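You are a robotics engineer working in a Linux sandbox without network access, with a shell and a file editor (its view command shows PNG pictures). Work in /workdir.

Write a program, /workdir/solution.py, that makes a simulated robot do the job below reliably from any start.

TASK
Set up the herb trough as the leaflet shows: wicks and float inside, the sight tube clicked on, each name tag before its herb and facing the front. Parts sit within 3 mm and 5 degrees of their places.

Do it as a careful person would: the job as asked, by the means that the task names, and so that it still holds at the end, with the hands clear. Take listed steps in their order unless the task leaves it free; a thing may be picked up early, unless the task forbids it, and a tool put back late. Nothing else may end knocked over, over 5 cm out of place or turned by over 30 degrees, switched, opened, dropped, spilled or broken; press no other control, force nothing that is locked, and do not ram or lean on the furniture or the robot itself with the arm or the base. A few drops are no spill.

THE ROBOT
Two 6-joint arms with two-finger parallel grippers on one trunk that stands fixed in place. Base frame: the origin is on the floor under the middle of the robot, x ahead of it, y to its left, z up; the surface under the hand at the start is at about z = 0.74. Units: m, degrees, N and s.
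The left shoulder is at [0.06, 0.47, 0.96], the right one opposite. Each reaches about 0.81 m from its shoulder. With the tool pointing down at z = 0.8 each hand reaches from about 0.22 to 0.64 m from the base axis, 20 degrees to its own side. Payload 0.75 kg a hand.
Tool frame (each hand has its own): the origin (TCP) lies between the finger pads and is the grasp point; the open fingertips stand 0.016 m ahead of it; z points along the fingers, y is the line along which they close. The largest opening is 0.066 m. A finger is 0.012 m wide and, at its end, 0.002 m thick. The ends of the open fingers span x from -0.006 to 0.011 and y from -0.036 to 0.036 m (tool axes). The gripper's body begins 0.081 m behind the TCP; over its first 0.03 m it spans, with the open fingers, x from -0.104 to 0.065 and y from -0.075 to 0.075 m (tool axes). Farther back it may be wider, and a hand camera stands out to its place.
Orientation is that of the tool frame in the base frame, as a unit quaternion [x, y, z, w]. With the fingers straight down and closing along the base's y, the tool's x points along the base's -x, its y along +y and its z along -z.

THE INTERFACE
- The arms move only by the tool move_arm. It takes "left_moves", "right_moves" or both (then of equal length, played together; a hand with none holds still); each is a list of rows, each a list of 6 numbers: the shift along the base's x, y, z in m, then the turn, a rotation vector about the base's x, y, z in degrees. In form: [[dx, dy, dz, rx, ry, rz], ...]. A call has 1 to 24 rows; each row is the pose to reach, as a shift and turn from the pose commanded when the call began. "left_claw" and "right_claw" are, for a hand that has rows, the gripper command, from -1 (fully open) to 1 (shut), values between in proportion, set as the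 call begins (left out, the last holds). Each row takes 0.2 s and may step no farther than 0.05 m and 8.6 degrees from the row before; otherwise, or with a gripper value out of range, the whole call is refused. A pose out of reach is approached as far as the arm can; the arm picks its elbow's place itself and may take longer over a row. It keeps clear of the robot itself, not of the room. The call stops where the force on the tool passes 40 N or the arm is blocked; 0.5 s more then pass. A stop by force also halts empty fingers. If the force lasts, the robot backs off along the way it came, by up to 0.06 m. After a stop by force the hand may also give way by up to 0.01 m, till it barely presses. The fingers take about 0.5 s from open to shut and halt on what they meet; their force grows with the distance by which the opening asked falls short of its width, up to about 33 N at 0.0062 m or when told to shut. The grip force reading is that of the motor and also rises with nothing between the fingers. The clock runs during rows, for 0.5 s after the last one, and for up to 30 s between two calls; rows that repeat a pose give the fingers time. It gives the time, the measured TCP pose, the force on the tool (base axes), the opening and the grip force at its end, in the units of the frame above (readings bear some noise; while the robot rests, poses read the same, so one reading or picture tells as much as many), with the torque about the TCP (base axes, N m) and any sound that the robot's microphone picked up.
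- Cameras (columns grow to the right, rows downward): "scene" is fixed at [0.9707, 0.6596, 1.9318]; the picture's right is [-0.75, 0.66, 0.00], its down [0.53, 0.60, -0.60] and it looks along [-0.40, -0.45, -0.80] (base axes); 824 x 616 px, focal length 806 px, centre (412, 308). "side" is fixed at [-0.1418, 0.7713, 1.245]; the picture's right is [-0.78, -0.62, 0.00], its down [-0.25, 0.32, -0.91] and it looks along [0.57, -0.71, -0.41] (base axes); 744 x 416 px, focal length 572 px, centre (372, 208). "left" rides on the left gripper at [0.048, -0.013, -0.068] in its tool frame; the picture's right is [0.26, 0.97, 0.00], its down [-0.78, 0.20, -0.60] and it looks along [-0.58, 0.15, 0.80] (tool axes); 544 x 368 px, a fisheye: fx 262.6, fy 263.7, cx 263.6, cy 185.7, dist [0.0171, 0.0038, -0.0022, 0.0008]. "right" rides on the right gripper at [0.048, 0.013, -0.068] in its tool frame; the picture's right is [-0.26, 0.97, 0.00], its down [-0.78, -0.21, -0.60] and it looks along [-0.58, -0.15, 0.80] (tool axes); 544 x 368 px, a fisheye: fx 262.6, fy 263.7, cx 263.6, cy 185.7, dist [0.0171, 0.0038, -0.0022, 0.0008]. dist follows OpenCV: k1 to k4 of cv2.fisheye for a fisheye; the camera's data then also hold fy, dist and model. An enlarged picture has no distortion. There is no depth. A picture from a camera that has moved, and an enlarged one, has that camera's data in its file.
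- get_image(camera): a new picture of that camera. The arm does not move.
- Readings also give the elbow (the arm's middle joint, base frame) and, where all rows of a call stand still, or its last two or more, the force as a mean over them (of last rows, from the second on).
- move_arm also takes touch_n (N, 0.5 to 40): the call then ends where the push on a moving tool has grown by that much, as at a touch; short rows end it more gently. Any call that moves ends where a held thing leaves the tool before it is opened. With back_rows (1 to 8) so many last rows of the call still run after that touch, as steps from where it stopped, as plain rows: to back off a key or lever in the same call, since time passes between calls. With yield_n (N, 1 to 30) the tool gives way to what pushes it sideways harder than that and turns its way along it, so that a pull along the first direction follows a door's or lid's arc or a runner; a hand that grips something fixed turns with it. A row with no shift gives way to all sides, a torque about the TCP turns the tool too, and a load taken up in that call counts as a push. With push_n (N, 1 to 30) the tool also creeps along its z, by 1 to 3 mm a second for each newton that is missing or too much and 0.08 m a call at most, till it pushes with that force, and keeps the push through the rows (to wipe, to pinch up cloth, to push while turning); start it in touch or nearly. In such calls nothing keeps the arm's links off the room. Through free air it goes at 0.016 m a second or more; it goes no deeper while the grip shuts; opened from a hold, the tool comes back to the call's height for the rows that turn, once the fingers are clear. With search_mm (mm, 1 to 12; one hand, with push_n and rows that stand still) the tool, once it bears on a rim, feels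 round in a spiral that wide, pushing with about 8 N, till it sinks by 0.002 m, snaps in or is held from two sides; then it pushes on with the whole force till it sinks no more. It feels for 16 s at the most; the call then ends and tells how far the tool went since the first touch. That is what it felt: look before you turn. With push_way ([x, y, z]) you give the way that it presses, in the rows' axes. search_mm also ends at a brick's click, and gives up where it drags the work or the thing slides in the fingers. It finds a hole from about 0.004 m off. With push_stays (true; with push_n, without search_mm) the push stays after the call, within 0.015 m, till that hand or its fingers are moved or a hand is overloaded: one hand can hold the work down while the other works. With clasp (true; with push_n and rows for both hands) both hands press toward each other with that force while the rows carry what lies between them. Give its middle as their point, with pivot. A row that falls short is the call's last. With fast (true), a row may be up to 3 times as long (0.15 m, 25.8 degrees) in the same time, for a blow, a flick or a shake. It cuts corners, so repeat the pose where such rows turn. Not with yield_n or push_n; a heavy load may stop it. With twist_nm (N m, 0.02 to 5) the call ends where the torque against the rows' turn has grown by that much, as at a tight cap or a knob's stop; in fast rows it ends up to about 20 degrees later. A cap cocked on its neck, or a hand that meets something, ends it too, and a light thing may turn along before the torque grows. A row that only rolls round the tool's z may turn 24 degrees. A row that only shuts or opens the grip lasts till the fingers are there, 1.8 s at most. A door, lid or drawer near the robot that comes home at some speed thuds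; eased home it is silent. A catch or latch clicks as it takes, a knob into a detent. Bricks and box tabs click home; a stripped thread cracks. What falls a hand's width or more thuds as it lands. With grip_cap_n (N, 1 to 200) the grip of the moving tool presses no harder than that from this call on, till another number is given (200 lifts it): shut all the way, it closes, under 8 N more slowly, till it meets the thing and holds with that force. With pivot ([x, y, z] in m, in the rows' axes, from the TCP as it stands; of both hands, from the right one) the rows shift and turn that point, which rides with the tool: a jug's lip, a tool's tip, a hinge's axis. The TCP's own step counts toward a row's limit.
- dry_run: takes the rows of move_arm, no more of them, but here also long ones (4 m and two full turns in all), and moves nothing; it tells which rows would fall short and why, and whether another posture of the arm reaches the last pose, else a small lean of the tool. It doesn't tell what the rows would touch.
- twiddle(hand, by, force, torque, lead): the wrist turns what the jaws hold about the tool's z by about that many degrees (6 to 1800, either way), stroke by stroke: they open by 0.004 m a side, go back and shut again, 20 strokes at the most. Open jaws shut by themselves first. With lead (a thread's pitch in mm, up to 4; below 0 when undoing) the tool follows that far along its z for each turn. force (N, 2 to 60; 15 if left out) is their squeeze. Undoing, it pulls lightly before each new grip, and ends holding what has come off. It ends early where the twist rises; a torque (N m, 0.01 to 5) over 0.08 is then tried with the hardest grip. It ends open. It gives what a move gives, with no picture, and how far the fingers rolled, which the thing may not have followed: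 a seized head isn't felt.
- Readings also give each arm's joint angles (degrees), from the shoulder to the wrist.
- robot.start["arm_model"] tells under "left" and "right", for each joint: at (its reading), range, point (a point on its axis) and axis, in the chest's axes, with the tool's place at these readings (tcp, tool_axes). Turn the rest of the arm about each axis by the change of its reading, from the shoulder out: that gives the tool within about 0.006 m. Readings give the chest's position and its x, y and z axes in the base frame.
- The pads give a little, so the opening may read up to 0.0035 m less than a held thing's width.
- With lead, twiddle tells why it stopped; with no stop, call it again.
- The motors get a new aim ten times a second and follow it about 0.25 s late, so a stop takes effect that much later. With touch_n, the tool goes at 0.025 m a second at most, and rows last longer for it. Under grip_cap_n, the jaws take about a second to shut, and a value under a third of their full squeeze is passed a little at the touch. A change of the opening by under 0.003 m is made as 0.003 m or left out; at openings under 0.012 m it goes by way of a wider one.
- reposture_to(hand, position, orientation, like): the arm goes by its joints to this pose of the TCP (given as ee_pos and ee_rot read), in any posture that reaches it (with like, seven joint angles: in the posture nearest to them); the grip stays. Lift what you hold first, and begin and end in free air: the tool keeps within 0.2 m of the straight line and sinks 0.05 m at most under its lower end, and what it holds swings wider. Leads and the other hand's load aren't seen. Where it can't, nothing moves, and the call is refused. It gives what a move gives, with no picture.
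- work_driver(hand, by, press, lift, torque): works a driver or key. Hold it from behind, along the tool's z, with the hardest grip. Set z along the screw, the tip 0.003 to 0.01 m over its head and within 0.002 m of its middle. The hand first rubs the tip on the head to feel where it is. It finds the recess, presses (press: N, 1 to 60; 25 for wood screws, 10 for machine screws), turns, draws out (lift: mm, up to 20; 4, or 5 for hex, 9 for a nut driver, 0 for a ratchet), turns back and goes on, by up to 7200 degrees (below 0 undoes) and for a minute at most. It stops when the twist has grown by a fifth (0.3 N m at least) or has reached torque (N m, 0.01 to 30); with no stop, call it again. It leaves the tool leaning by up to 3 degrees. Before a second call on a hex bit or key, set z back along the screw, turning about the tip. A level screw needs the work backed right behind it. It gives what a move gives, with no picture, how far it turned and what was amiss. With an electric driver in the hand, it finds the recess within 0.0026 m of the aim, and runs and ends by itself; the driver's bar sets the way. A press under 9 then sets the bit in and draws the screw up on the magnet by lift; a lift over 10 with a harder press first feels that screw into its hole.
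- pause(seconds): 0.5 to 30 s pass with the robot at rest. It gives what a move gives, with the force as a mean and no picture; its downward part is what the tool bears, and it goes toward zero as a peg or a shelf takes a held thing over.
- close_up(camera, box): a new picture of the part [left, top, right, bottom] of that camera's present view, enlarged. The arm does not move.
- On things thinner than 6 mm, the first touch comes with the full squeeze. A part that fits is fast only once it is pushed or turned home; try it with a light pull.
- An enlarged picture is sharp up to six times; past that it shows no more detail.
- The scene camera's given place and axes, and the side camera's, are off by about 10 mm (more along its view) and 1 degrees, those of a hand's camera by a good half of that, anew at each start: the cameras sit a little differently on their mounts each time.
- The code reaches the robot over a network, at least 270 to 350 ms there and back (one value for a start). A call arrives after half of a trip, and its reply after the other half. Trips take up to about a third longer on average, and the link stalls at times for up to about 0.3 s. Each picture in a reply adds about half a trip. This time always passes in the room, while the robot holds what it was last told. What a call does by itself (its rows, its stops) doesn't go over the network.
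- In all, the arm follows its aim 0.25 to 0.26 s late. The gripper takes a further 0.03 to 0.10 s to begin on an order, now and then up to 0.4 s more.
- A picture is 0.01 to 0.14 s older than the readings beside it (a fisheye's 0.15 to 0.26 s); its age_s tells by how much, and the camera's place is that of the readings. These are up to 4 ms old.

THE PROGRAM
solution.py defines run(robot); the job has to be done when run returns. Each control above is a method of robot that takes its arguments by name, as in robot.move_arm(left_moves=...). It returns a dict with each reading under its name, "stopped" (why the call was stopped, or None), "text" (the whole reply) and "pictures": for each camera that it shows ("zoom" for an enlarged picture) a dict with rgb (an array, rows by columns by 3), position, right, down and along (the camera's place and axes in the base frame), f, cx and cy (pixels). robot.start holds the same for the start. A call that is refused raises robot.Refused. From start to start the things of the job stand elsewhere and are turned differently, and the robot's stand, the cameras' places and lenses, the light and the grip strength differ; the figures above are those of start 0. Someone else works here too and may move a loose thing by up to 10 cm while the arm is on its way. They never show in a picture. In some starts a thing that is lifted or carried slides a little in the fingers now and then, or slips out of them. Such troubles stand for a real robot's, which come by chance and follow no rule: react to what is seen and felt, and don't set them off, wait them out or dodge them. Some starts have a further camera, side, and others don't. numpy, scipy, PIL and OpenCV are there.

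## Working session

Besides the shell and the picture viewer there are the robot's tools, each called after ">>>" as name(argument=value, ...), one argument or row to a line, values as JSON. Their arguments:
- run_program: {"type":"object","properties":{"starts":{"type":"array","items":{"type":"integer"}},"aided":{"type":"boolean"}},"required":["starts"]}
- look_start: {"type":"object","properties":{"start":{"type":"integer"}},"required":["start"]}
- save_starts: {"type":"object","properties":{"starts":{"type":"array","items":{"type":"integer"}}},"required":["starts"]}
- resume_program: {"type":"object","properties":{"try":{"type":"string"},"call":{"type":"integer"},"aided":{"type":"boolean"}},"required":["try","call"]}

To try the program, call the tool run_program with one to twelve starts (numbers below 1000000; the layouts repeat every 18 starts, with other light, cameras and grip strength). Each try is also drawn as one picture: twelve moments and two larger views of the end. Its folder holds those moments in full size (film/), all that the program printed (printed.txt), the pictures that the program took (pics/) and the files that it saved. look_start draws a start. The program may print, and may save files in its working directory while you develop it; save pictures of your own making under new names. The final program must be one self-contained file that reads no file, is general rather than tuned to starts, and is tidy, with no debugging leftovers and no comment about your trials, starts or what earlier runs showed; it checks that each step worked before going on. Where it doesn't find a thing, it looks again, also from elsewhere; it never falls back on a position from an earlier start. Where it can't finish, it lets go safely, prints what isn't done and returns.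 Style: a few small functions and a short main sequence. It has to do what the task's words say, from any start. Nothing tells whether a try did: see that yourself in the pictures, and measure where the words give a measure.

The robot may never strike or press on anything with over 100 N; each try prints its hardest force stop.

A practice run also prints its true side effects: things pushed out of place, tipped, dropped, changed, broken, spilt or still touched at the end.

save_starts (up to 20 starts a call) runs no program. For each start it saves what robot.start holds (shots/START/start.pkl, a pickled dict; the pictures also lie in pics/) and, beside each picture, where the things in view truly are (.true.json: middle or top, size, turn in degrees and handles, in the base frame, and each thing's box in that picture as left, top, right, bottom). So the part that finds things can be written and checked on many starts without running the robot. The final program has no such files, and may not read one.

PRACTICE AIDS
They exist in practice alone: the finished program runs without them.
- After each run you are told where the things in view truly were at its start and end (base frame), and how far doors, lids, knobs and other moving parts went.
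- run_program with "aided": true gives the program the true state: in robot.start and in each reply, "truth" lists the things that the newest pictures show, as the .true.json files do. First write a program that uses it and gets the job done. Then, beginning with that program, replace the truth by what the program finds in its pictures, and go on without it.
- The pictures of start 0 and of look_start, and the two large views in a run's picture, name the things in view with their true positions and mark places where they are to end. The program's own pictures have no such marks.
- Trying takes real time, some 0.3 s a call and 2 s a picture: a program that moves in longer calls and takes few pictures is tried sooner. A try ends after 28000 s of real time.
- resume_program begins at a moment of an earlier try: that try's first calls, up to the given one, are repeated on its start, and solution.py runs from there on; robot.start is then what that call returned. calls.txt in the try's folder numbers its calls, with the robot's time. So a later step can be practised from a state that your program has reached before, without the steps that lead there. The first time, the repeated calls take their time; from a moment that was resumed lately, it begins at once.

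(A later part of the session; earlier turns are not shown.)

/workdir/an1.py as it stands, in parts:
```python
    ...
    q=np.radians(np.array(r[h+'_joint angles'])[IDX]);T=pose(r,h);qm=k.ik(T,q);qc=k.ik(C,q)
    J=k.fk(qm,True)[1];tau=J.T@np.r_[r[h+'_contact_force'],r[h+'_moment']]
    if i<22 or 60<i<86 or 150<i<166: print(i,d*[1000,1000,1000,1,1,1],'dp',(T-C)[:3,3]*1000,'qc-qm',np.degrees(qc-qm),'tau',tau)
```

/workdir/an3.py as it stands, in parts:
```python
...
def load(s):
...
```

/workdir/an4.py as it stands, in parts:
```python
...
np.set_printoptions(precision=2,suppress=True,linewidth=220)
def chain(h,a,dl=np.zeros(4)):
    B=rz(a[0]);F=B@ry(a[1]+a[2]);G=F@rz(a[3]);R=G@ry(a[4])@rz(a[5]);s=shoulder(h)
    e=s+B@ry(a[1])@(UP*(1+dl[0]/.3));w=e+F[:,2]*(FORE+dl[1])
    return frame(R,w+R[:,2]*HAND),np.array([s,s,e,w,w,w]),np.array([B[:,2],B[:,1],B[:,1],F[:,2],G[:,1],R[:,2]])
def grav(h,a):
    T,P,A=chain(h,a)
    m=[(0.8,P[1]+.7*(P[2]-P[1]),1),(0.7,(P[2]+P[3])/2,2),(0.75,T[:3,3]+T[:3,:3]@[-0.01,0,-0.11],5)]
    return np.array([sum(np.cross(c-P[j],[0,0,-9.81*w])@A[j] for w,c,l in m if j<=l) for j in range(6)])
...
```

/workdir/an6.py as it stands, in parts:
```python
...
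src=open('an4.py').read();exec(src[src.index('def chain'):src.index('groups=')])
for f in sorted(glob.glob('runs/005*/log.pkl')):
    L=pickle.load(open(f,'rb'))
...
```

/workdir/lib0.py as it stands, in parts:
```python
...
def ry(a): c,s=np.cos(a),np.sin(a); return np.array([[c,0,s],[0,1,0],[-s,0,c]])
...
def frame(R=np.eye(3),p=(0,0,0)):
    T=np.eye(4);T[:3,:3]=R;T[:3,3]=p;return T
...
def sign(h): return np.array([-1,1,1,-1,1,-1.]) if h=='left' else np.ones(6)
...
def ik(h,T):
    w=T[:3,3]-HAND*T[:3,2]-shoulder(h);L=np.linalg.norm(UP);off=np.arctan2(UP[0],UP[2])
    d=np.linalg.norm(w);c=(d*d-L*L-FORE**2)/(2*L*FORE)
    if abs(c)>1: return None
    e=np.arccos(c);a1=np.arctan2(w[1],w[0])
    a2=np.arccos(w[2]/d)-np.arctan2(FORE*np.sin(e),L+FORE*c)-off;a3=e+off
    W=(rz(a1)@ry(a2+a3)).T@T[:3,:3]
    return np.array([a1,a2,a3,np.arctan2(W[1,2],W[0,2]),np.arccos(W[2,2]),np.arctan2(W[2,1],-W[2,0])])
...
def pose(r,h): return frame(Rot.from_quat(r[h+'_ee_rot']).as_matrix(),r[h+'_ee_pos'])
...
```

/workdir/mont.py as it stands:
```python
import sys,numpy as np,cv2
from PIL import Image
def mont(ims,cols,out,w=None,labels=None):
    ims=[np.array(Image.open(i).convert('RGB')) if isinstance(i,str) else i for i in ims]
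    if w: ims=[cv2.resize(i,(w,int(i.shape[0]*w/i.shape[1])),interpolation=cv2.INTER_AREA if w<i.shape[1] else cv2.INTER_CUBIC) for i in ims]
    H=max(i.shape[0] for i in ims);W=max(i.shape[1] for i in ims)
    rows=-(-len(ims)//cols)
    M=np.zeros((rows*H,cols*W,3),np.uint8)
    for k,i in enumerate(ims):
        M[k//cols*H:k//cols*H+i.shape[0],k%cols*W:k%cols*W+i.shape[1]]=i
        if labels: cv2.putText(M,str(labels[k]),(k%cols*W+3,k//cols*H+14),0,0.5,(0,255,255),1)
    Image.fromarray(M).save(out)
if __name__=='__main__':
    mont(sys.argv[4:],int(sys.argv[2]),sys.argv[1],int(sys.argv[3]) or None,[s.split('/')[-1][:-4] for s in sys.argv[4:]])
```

```bash
cd /workdir; python3 - <<'E'
import pickle
from mont import mont
L=pickle.load(open('runs/005_start8/log.pkl','rb'))
P=L['pics']
print([(i,p['cam'][0],p['tag']) for i,p in enumerate(P)])
ids=[0,3,8,10,15,16,18,20,25,38,39,45]
mont([P[i]['pic']['rgb'] for i in ids],4,'v/a.png',400,ids)
E
```

```text
[(0, 'l', 'herb trough'), (1, 'l', 'herb trough'), (2, 'l', 'herb trough'), (3, 'l', 'herb trough'), (4, 'l', 'herb trough'), (5, 'l', 'herb trough'), (6, 'l', 'herb trough'), (7, 'l', 'trough deck'), (8, 'l', 'trough deck'), (9, 'l', 'trough deck'), (10, 'l', 'trough deck'), (11, 'l', 'trough deck'), (12, 'l', 'trough deck'), (13, 'l', 'trough deck'), (14, 'l', 'trough deck'), (15, 'l', 'gauge float'), (16, 'l', 'gauge float'), (17, 'l', 'sight tube'), (18, 'l', 'sight tube'), (19, 'l', 'wick stick'), (20, 'l', 'wick stick'), (21, 'l', 'wick stick'), (22, 'l', 'wick stick'), (23, 'l', 'wick stick'), (24, 'l', 'wick stick'), (25, 'l', 'fingers'), (26, 'l', 'fingers'), (27, 'l', 'fingers'), (28, 'r', 'herb trough'), (29, 'r', 'herb trough'), (30, 'r', 'herb trough'), (31, 'r', 'herb trough'), (32, 'r', 'herb trough'),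 (33, 'r', 'herb trough'), (34, 'r', 'herb trough'), (35, 'r', 'herb trough'), (36, 'r', 'herb trough'), (37, 'r', 'herb trough'), (38, 'r', 'basil pot'), (39, 'r', 'basil pot'), (40, 'r', 'sage pot'), (41, 'r', 'sage pot'), (42, 'r', 'chives pot'), (43, 'r', 'chives pot'), (44, 'r', 'basil name tag'), (45, 'r', 'basil name tag'), (46, 'r', 'sage name tag'), (47, 'r', 'sage name tag'), (48, 'r', 'chives name tag'), (49, 'r', 'chives name tag'), (50, 'r', 'fingers'), (51, 'r', 'fingers'), (52, 'r', 'fingers'), (53, 's', ''), (54, 's', 'herb trough'), (55, 's', 'trough deck'), (56, 's', ''), (57, 's', 'herb trough'), (58, 's', 'trough deck')]
```

View /workdir/v/a.png

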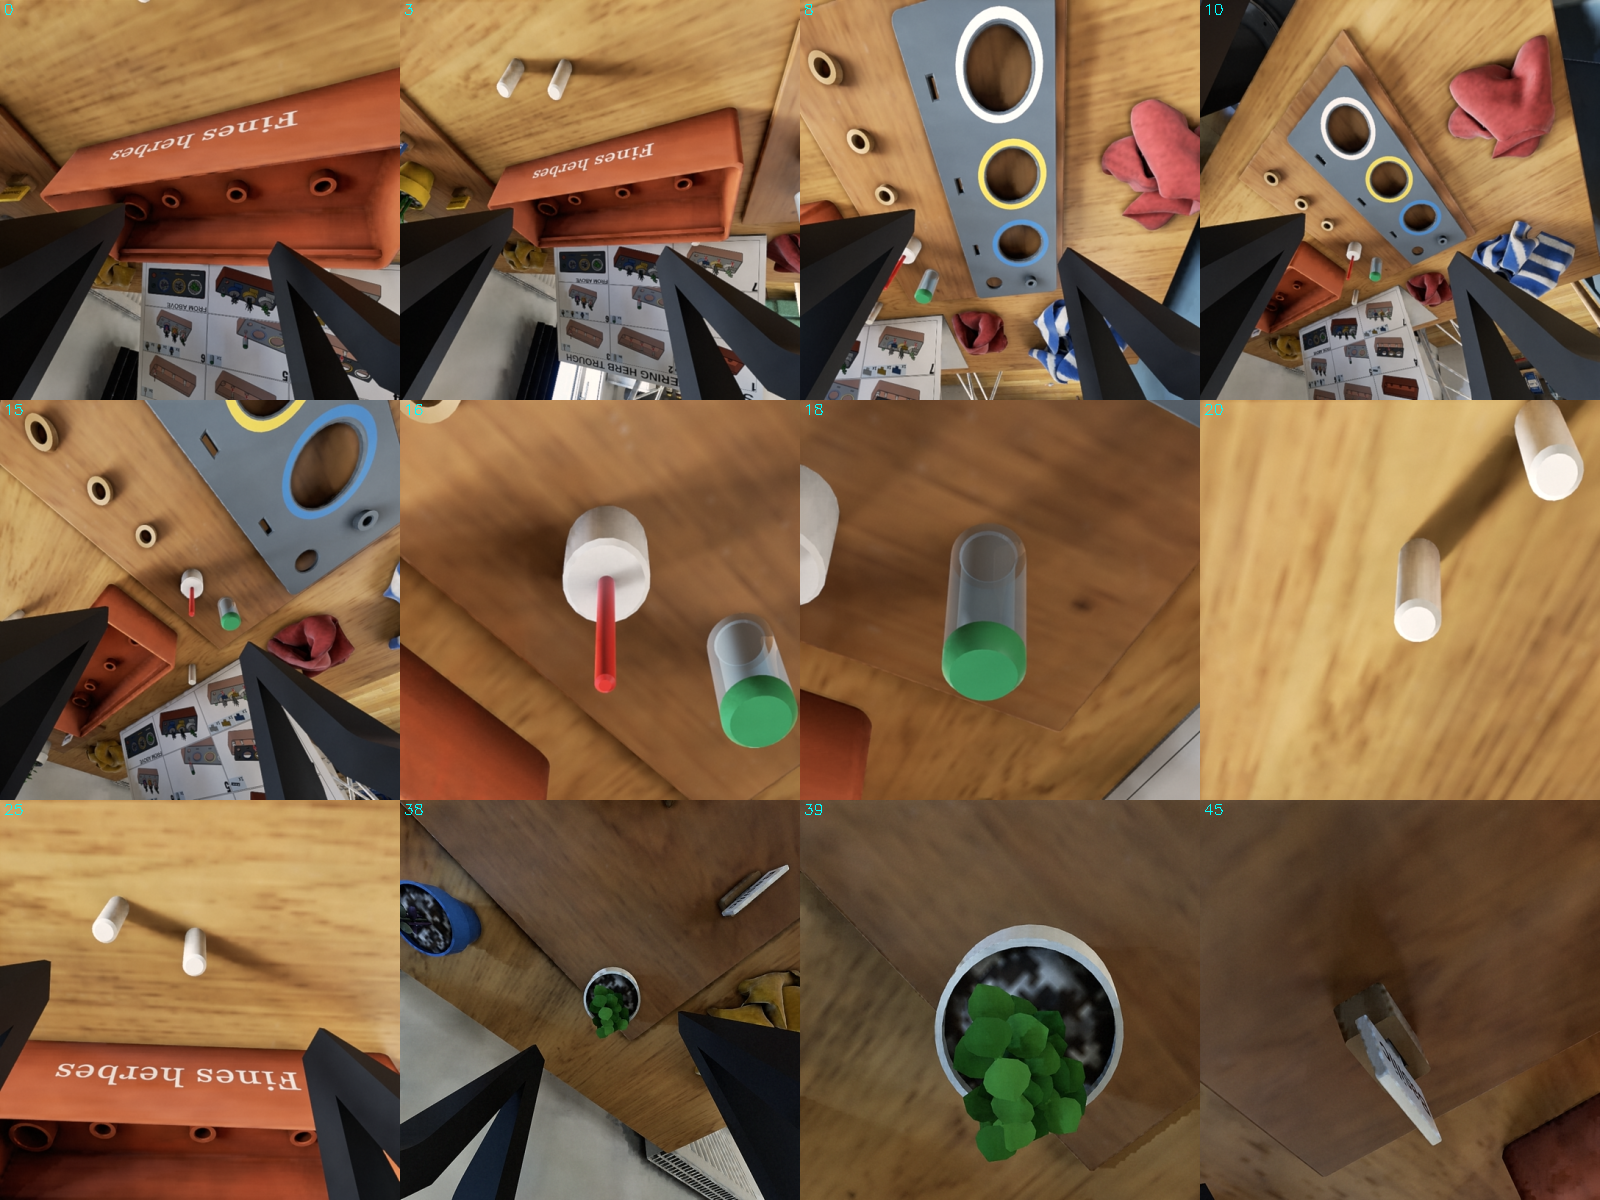

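```bash
cd /workdir; cat > an7.py <<'E'
from lib0 import *
import glob
from scipy.optimize import least_squares
np.set_printoptions(precision=3,suppress=True,linewidth=220)
src=open('an4.py').read();exec(src[src.index('def chain'):src.index('groups=')])
def torque(h,r):
    a=ik(h,pose(r,h));T,P,A=chain(h,a);F=np.array(r[h+'_contact_force']);M=np.array(r[h+'_moment'])
    return np.array([A[j]@(np.cross(T[:3,3]-P[j],F)+M) for j in range(6)])
for f in sorted(glob.glob('runs/005*/log.pkl'))+sorted(glob.glob('runs/003*/log.pkl')):
    L=pickle.load(open(f,'rb'))
    for hand in('left','right'):
        E=[(Ts,r) for h,Ts,k,r in L['log'] if h==hand and (len(Ts)<3 or np.allclose(Ts[-1],Ts[-2]))]
        if any('out of reach' in r['text'] for _,r in E): print(f,hand,'oor');continue
        a=np.array([ik(hand,pose(r,hand)) for _,r in E]);tau=np.array([torque(hand,r) for _,r in E]);g=np.array([grav(hand,x) for x in a])
        def lag(x): return np.degrees(np.array([ik(hand,frame(Ts[-1][:3,:3]@Rot.from_rotvec(np.radians(x[3:])).as_matrix(),Ts[-1][:3,3]+x[:3]/1e3)) for Ts,_ in E])-a)
        def res(x,pr=0):
            l=lag(x);out=[];s=[]
            for j in range(6):
                A=np.c_[tau[:,j],g[:,j]];c=np.linalg.lstsq(A,l[:,j],rcond=1e-4)[0];out.append(A@c-l[:,j]);s.append('%.2f g%.2f ~%.2f/%.2f'%(*c,out[-1].std(),l[:,j].std()))
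            if pr: print(' | '.join(s))
            return np.concatenate(out+[x*.01])
        x=least_squares(res,np.zeros(6)).x
        T0=pose(L['start'],hand);R0=T0[:3,:3]@Rot.from_rotvec(np.radians(x[3:])).as_matrix()
        print(f[5:16],hand,len(E),x,'cmd0 rot',np.degrees(Rot.from_matrix(R0@ry(np.pi).T).as_rotvec()));res(x,1)
E
python3 an7.py
```

```text
005_start1/ left 25 [ 1.037 -0.697  9.871  1.26  -0.73  -0.076] cmd0 rot [-0.116  0.075 -0.266]
-0.04 g0.00 ~0.24/0.24 | 0.18 g-0.11 ~0.62/0.62 | -0.22 g-0.21 ~0.22/0.56 | -0.05 g-0.70 ~0.22/0.24 | 0.05 g-0.82 ~0.22/0.25 | -3.39 g-2.34 ~0.27/0.41
005_start1/ right 20 [ 0.006  0.066  7.753 -0.594 -1.071  0.032] cmd0 rot [ 0.247  0.073 -0.378]
-0.18 g0.00 ~0.20/0.22 | 0.38 g-0.18 ~0.55/0.57 | -0.17 g-0.17 ~0.27/0.47 | 0.42 g-0.47 ~0.21/0.25 | 0.03 g0.08 ~0.25/0.25 | -4.36 g-41.23 ~0.17/0.42
005_start10 left 24 [-0.971  1.059  9.016  1.23  -0.266 -0.17 ] cmd0 rot [-0.084  0.309 -0.17 ]
-0.06 g0.00 ~0.27/0.27 | -0.07 g-0.12 ~0.56/0.55 | -0.20 g-0.13 ~0.30/0.50 | -0.38 g0.07 ~0.24/0.25 | 0.04 g-0.44 ~0.20/0.21 | -3.17 g30.51 ~0.23/0.35
005_start10 right 20 [ 0.122 -0.611  6.558 -0.502 -0.713  0.076] cmd0 rot [-0.3    0.203  0.04 ]
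-0.08 g0.00 ~0.20/0.20 | 0.77 g-0.19 ~0.48/0.66 | -0.25 g-0.20 ~0.32/0.73 | -0.09 g0.19 ~0.28/0.28 | 0.11 g1.01 ~0.29/0.35 | -3.75 g23.18 ~0.28/0.41
005_start16 left 24 [-0.293  0.99  11.007  1.331 -0.535 -0.035] cmd0 rot [-0.072  0.04  -0.193]
-0.06 g0.00 ~0.24/0.25 | 0.19 g-0.17 ~0.66/0.66 | -0.21 g-0.16 ~0.29/0.61 | 0.34 g-0.83 ~0.20/0.28 | 0.08 g-0.15 ~0.26/0.29 | -4.01 g-10.78 ~0.29/0.37
005_start16 right 19 [ 0.494 -0.02   4.25  -0.512 -0.971 -0.038] cmd0 rot [-0.06   0.061  0.153]
0.03 g0.00 ~0.16/0.16 | 0.03 g-0.12 ~0.67/0.65 | -0.22 g-0.18 ~0.19/0.59 | 0.00 g-0.78 ~0.19/0.26 | 0.01 g-1.20 ~0.17/0.19 | -5.10 g0.47 ~0.26/0.37
005_start17 left 24 [ 0.367 -1.75  10.1    1.393 -0.914  0.106] cmd0 rot [-0.25  -0.108 -0.334]
-0.18 g0.00 ~0.30/0.31 | 0.87 g-0.21 ~0.58/0.76 | -0.20 g-0.12 ~0.39/0.67 | 0.47 g-1.41 ~0.19/0.34 | 0.09 g-0.61 ~0.32/0.36 | -4.44 g-49.21 ~0.26/0.49
005_start17 right 20 [ 0.507  1.146  4.318 -0.454 -0.951 -0.063] cmd0 rot [-0.002  0.082  0.292]
-0.02 g0.00 ~0.16/0.16 | 0.05 g-0.10 ~0.69/0.65 | -0.20 g-0.18 ~0.37/0.63 | 0.11 g-0.85 ~0.20/0.26 | 0.06 g-1.08 ~0.27/0.30 | -4.49 g13.43 ~0.31/0.46
005_start5/ left 24 [ 0.734 -0.997 10.812  1.18  -0.66  -0.111] cmd0 rot [-0.035  0.145 -0.231]
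-0.11 g0.00 ~0.19/0.19 | -0.15 g-0.13 ~0.62/0.58 | -0.16 g-0.19 ~0.31/0.50 | -0.10 g-0.15 ~0.23/0.23 | 0.06 g0.49 ~0.25/0.27 | -1.39 g35.87 ~0.23/0.27
005_start5/ right 18 [-0.042 -1.015  7.88  -0.859 -0.463  0.08 ] cmd0 rot [-0.057  0.112  0.263]
0.06 g0.00 ~0.16/0.17 | 0.30 g-0.14 ~0.60/0.64 | -0.18 g-0.21 ~0.14/0.49 | -0.23 g-0.36 ~0.20/0.22 | -0.01 g1.13 ~0.22/0.20 | -2.40 g-4.23 ~0.24/0.30
005_start8/ left 24 [ 1.853  0.235 10.927  1.14  -0.81  -0.134] cmd0 rot [ 0.005 -0.005 -0.21 ]
-0.38 g0.00 ~0.24/0.26 | 0.03 g-0.10 ~0.59/0.58 | -0.22 g-0.25 ~0.41/0.60 | -0.27 g-0.83 ~0.16/0.20 | 0.07 g0.09 ~0.30/0.31 | -2.66 g-14.83 ~0.28/0.32
005_start8/ right 20 [ 2.44   0.999  4.966 -0.318 -1.054 -0.059] cmd0 rot [-0.138 -0.022  0.289]
-0.05 g0.00 ~0.28/0.28 | 0.66 g-0.12 ~0.53/0.60 | -0.22 g-0.30 ~0.28/0.57 | -0.02 g-0.97 ~0.21/0.29 | 0.04 g-1.69 ~0.18/0.32 | -4.58 g7.32 ~0.24/0.44Traceback (most recent call last):
  File "/workdir/an7.py", line 12, in <module>
    E=[(Ts,r) for h,Ts,k,r in L['log'] if h==hand and (len(Ts)<3 or np.allclose(Ts[-1],Ts[-2]))]
                              ~^^^^^^^
TypeError: list indices must be integers or slices, not str
```

```bash
cd /workdir; cat > an7.py <<'E'
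from lib0 import *
import glob
from scipy.optimize import least_squares
np.set_printoptions(precision=3,suppress=True,linewidth=220)
src=open('an4.py').read();exec(src[src.index('def chain'):src.index('groups=')])
ALL=[]
for f in sorted(glob.glob('runs/005*/log.pkl')):
    L=pickle.load(open(f,'rb'))
    for hand in('left','right'):
        T0=pose(L['start'],hand);dR=T0[:3,:3].T@ry(np.pi)
        rows=[T0];E=[]
        for h,Ts,k,r in L['log']:
            if h!=hand: continue
            rows+=Ts
            if len(Ts)>2 and np.allclose(Ts[-1],Ts[-3]) and not np.allclose(rows[-1],rows[-5]): E.append((rows[-1],rows[-6] if len(rows)>6 else rows[0],r))
        a=np.array([ik(hand,pose(r,hand)) for _,_,r in E]);g=np.array([grav(hand,x) for x in a])
        def cm(x,i): return np.array([ik(hand,frame(e[i][:3,:3]@dR,e[i][:3,3]+x[:3]/1e3)) for e in E])
        def res(x,pr=0):
            l=np.degrees(cm(x,0)-a);v=np.degrees(cm(x,0)-cm(x,1));out=[];s=[]
            for j in range(6):
                m=abs(v[:,j])>.5
                A=np.c_[np.sign(v[m,j]),g[m,j]*(0<j<5)];c=np.linalg.lstsq(A,l[m,j],rcond=1e-4)[0];out.append(A@c-l[m,j]);s.append('%.2f g%.2f ~%.2f'%(*c,out[-1].std()))
            if pr: print(' | '.join(s));ALL.append((l,v,g,a))
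            return np.concatenate(out+[x*.01])
        x=least_squares(res,np.zeros(3)).x
        print(f[5:16],hand,len(E),x,np.degrees(ik(hand,frame(ry(np.pi),T0[:3,3]+x/1e3))-ik(hand,T0)),grav(hand,ik(hand,T0)));res(x,1)
import matplotlib;matplotlib.use('Agg');import matplotlib.pyplot as P
E
python3 an7.py 2>&1 | tail -28
```

```text
0.30 g0.00 ~0.15 | 0.63 g-0.15 ~0.20 | 0.53 g-0.18 ~0.20 | 0.14 g-0.59 ~0.20 | 0.15 g-0.30 ~0.19 | 0.42 g0.00 ~0.22
005_start1/ right 17 [-0.482 -0.501  8.631] [ 0.01  -0.995 -0.347 -0.102  0.15  -0.33 ] [ 0.     5.215  3.288  0.026  0.055 -0.   ]
0.14 g0.00 ~0.16 | 0.60 g-0.20 ~0.27 | 0.43 g-0.13 ~0.28 | 0.01 g-0.70 ~0.24 | 0.22 g0.15 ~0.27 | 0.40 g0.00 ~0.27
005_start10 left 21 [-0.465  1.44  10.356] [ 0.042 -1.122 -0.158 -0.029 -0.    -0.308] [ 0.     7.108  3.197 -0.064  0.02   0.001]
0.28 g0.00 ~0.12 | 0.57 g-0.16 ~0.18 | 0.45 g-0.13 ~0.29 | 0.19 g-0.44 ~0.19 | 0.03 g-0.65 ~0.22 | 0.35 g0.00 ~0.20
005_start10 right 17 [-1.691 -0.87   8.475] [-0.07  -1.107 -0.182  0.186  0.085  0.057] [ 0.     5.159  3.28   0.041  0.048 -0.001]
0.18 g0.00 ~0.16 | 0.74 g-0.21 ~0.33 | 0.55 g-0.08 ~0.31 | 0.18 g-0.08 ~0.21 | 0.21 g1.27 ~0.18 | 0.42 g0.00 ~0.28
005_start16 left 21 [-0.347  1.468 11.435] [ 0.067 -1.232 -0.126 -0.066 -0.025 -0.177] [ 0.     7.404  3.187 -0.065  0.018  0.002]
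0.24 g0.00 ~0.13 | 0.68 g-0.18 ~0.21 | 0.57 g-0.15 ~0.28 | 0.20 g-0.51 ~0.15 | 0.11 g-0.08 ~0.27 | 0.36 g0.00 ~0.20
005_start16 right 16 [-0.429 -0.257  5.413] [-0.021 -0.768 -0.177  0.028 -0.234  0.096] [ 0.     4.101  3.272  0.034  0.052 -0.001]
0.12 g0.00 ~0.12 | 0.73 g-0.17 ~0.15 | 0.56 g-0.13 ~0.17 | 0.18 g-0.70 ~0.12 | 0.06 g-0.72 ~0.19 | 0.36 g0.00 ~0.20
005_start17 left 21 [ 1.346 -0.227 11.166] [ 0.124 -1.1   -0.36  -0.026  0.062 -0.103] [ 0.     7.004  3.246 -0.059  0.027  0.001]
0.25 g0.00 ~0.22 | 0.75 g-0.16 ~0.29 | 0.59 g-0.21 ~0.41 | 0.09 g-0.64 ~0.19 | 0.24 g0.67 ~0.33 | 0.29 g0.00 ~0.30
005_start17 right 15 [0.174 0.101 5.847] [ 0.039 -0.77  -0.181 -0.068 -0.176  0.271] [ 0.     4.671  3.283  0.033  0.052 -0.001]
0.15 g0.00 ~0.16 | 0.69 g-0.15 ~0.23 | 0.50 g-0.16 ~0.39 | 0.11 g-0.77 ~0.23 | 0.12 g-1.00 ~0.27 | 0.40 g0.00 ~0.25
005_start5/ left 21 [ 1.265  0.094 12.013] [ 0.124 -1.16  -0.344 -0.     0.106 -0.22 ] [ 0.     7.395  3.259 -0.06   0.026  0.001]
0.11 g0.00 ~0.14 | 0.65 g-0.16 ~0.17 | 0.40 g-0.19 ~0.28 | 0.16 g-0.18 ~0.15 | 0.10 g0.53 ~0.25 | 0.21 g0.00 ~0.17
005_start5/ right 15 [-0.211 -1.08   8.601] [-0.163 -0.758 -0.693  0.155  0.381  0.197] [ 0.     4.908  3.259  0.058  0.035 -0.001]
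0.07 g0.00 ~0.17 | 0.73 g-0.17 ~0.13 | 0.46 g-0.21 ~0.15 | 0.16 g-0.34 ~0.17 | 0.09 g1.23 ~0.22 | 0.28 g0.00 ~0.23
005_start8/ left 21 [ 1.055  0.601 11.499] [ 0.134 -1.01  -0.489  0.005  0.101 -0.209] [ 0.     7.49   3.246 -0.06   0.026  0.001]
0.18 g0.00 ~0.16 | 0.61 g-0.15 ~0.33 | 0.49 g-0.21 ~0.37 | 0.11 g-0.29 ~0.15 | 0.14 g0.32 ~0.26 | 0.22 g0.00 ~0.24
005_start8/ right 17 [ 1.012 -0.081  5.75 ] [-0.053 -0.531 -0.496 -0.063 -0.1    0.173] [ 0.     4.204  3.287  0.033  0.053 -0.001]
0.28 g0.00 ~0.21 | 0.64 g-0.14 ~0.25 | 0.50 g-0.17 ~0.20 | 0.14 g-0.67 ~0.20 | 0.04 g-1.51 ~0.17 | 0.43 g0.00 ~0.22
Traceback (most recent call last):
  File "/workdir/an7.py", line 27, in <module>
    import matplotlib;matplotlib.use('Agg');import matplotlib.pyplot as P
    ^^^^^^^^^^^^^^^^^
ModuleNotFoundError: No module named 'matplotlib'
```

```bash
cd /workdir; cat runs/003_start0/solution.py | head -50; python3 - <<'E'
import pickle
L=pickle.load(open('runs/003_start0/log.pkl','rb'))
print(len(L),[type(x) for x in L[0]]);print(L[-1])
E
```

```text
import numpy as np, pickle, time, os
from scipy.spatial.transform import Rotation as R
def run(robot):
    print(os.getcwd(), os.cpu_count(), os.path.exists('/workdir/tab.py'))
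    log=[(None,{k:v for k,v in robot.start.items() if k!='pictures'})]
    rng=np.random.default_rng(0)
    t0=time.time()
    def mv(dl,dr,hold=0,n=None):
        dl=np.array(dl,float);dr=np.array(dr,float)
        n=n or int(max(np.linalg.norm(dl[:3])/0.03,np.linalg.norm(dl[3:])/8,np.linalg.norm(dr[:3])/0.03,np.linalg.norm(dr[3:])/8))+1
        f=[min(1,(i+1)/n) for i in range(n+hold)]
        r=robot.move_arm(left_moves=[(dl*x).tolist() for x in f],right_moves=[(dr*x).tolist() for x in f])
        log.append(((dl,dr,n,hold),r))
        return r
    s=robot.start
    mv(list(np.array([0.42,0.0,0.93])-s['left_ee_pos'])+[0,0,0],list(np.array([0.42,-0.35,0.95])-s['right_ee_pos'])+[0,0,0])
    for i in range(3): mv([0]*6,[0]*6,2)
    for ax in range(3):
        for sg,n in ((1,10),(-1,14),(1,4)):
            for i in range(n):
                d=np.zeros(6);d[ax]=sg*0.001
                mv(d,d)
    for ax in range(3,6):
        for sg,n in ((1,6),(-1,10),(1,4)):
            for i in range(n):
                d=np.zeros(6);d[ax]=sg*0.5
                mv(d,d)
    cur=np.zeros(6)
    for i in range(40):
        t=rng.uniform(-1,1,6)*[0.03,0.03,0.02,5,5,20]
        if i%2: t=cur+(t-cur)*0.1
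        mv(t-cur,t-cur);cur=t
        if i%5==0: mv([0]*6,[0]*6,2)
    print('real',time.time()-t0,len(log))
    pickle.dump(log,open('log.pkl','wb'))
    t0=time.time()
    robot.get_image(camera='left');robot.get_image(camera='right')
    print('real',time.time()-t0)
    robot.move_arm(left_moves=[[0]*6]*3,right_moves=[[0]*6]*3,left_claw=1,right_claw=0.3)
    robot.get_image(camera='left');robot.get_image(camera='right')
    t0=time.time()
    robot.close_up(camera='left',box=[170,90,370,290]);robot.close_up(camera='right',box=[170,90,370,290])
    robot.close_up(camera='left',box=[0,0,544,368]);robot.close_up(camera='right',box=[90,0,458,368])
    print('real',time.time()-t0)
197 [<class 'NoneType'>, <class 'dict'>]
((array([-0.00348593,  0.00156445, -0.00205458,  0.34778142, -0.01862382,
        0.7961184 ]), array([-0.00348593,  0.00156445, -0.00205458,  0.34778142, -0.01862382,
        0.7961184 ]), 1, 0), {'stopped': None, 'text': "time_s: 217.3\nleft_ee_pos: [0.398, 0.0265, 0.9194]\nleft_ee_rot: [-0.188, 0.982, 0.008, 0.002]\nleft_contact_force: [11.3, -14.3, 0.6]\nleft_moment: [0.02, 0.11, -0.09]\nleft_finger_gap: 0.066\nleft_grip_force: 0.1\nleft_joint angles: [52.9, 46.9, 0.0, 43.5, -0.5, 90.2, 74.5]\nleft_elbow: [0.217, 0.2629, 1.121]\nright_ee_pos: [0.4104, -0.3361, 0.9593]\nright_ee_rot: [-0.157, 0.987, -0.011, -0.005]\nright_contact_force: [7.0, 2.2, 0.1]\nright_moment: [-0.08, 0.09, -0.05]\nright_finger_gap: 0.066\nright_grip_force: 0.1\nright_joint angles: [21.5, 6.4, 0.0, 101.5, -1.0, 72.9, 3.7]\nright_elbow: [0.146, -0.4359, 1.2512]\nleft joints allow a turn about the tool's z of: [250.0, -100.0]\nright joints allow a turn about the tool's z of: [170.0, -170.0]\nchest position: [-0.0, -0.0001, 0.96]\nchest axes: [[1.0, 0.0, 0.0], [0.0, 1.0, 0.0], [0.0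, 0.0, 1.0]]", 'time_s': 217.3, 'left_ee_pos': [0.398, 0.0265, 0.9194], 'left_ee_rot': [-0.188, 0.982, 0.008, 0.002], 'left_contact_force': [11.3, -14.3, 0.6], 'left_moment': [0.02, 0.11, -0.09], 'left_finger_gap': 0.066, 'left_grip_force': 0.1, 'left_joint angles': [52.9, 46.9, 0.0, 43.5, -0.5, 90.2, 74.5], 'left_elbow': [0.217, 0.2629, 1.121], 'right_ee_pos': [0.4104, -0.3361, 0.9593], 'right_ee_rot': [-0.157, 0.987, -0.011, -0.005], 'right_contact_force': [7.0, 2.2, 0.1], 'right_moment': [-0.08, 0.09, -0.05], 'right_finger_gap': 0.066, 'right_grip_force': 0.1, 'right_joint angles': [21.5, 6.4, 0.0, 101.5, -1.0, 72.9, 3.7], 'right_elbow': [0.146, -0.4359, 1.2512], "left joints allow a turn about the tool's z of": [250.0, -100.0], "right joints allow a turn about the tool's z of": [170.0, -170.0], 'chest position': [-0.0, -0.0001, 0.96], 'chest axes': [[1.0, 0.0, 0.0], [0.0, 1.0, 0.0], [0.0, 0.0, 1.0]], 'pictures': {}})
```

```bash
cd /workdir; cat > plot.py <<'E'
import numpy as np,cv2
COL=[(200,0,0),(0,150,0),(0,0,220),(200,120,0),(150,0,150),(0,150,150),(0,0,0)]
def plot(series,title='',W=500,H=330,line=True):
    im=np.full((H,W,3),255,np.uint8);A=np.concatenate([np.c_[x,y] for x,y in series]);lo,hi=A.min(0),A.max(0);hi=hi+1e-9
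    f=lambda P:((P-lo)/(hi-lo)*[W-20,-(H-50)]+[10,H-20]).astype(np.int32)
    z=f(np.zeros(2));cv2.line(im,(0,int(z[1])),(W,int(z[1])),(200,200,200));cv2.line(im,(int(z[0]),0),(int(z[0]),H),(200,200,200))
    for k,(x,y) in enumerate(series):
        P=f(np.c_[x,y])
        if line: cv2.polylines(im,[P],False,COL[k%7],1,cv2.LINE_AA)
        for p in P: cv2.circle(im,tuple(map(int,p)),2,COL[k%7],-1)
    cv2.putText(im,'%s x[%.3g,%.3g] y[%.3g,%.3g]'%(title,lo[0],hi[0],lo[1],hi[1]),(4,16),0,.5,(0,0,0));return im
E
python3 - <<'E'
from lib0 import *
from plot import *;from mont import mont
L=pickle.load(open('runs/003_start0/log.pkl','rb'));h='right'
C=frame(ry(np.pi),pose(L[0][1],h)[:3,3]+[0,0,.007]);Q=[];A=[]
for (dl,dr,n,ho),r in L[1:]:
    C=frame(Rot.from_rotvec(np.radians(dr[3:])).as_matrix()@C[:3,:3],C[:3,3]+dr[:3]);Q.append(ik(h,C));A.append(ik(h,pose(r,h)))
Q=np.degrees(Q);A=np.degrees(A)
ims=[plot([(Q[:88,j]-Q[0,j],A[:88,j]-Q[0,j])],'j%d'%(j+1)) for j in range(6)]
ims+=[plot([(np.diff(Q[:,j])[147:],(Q-A)[148:,j])],'lag vs step j%d'%(j+1),line=False) for j in range(6)]
mont(ims,3,'v/a.png')
E
```

```text
(no output)
```

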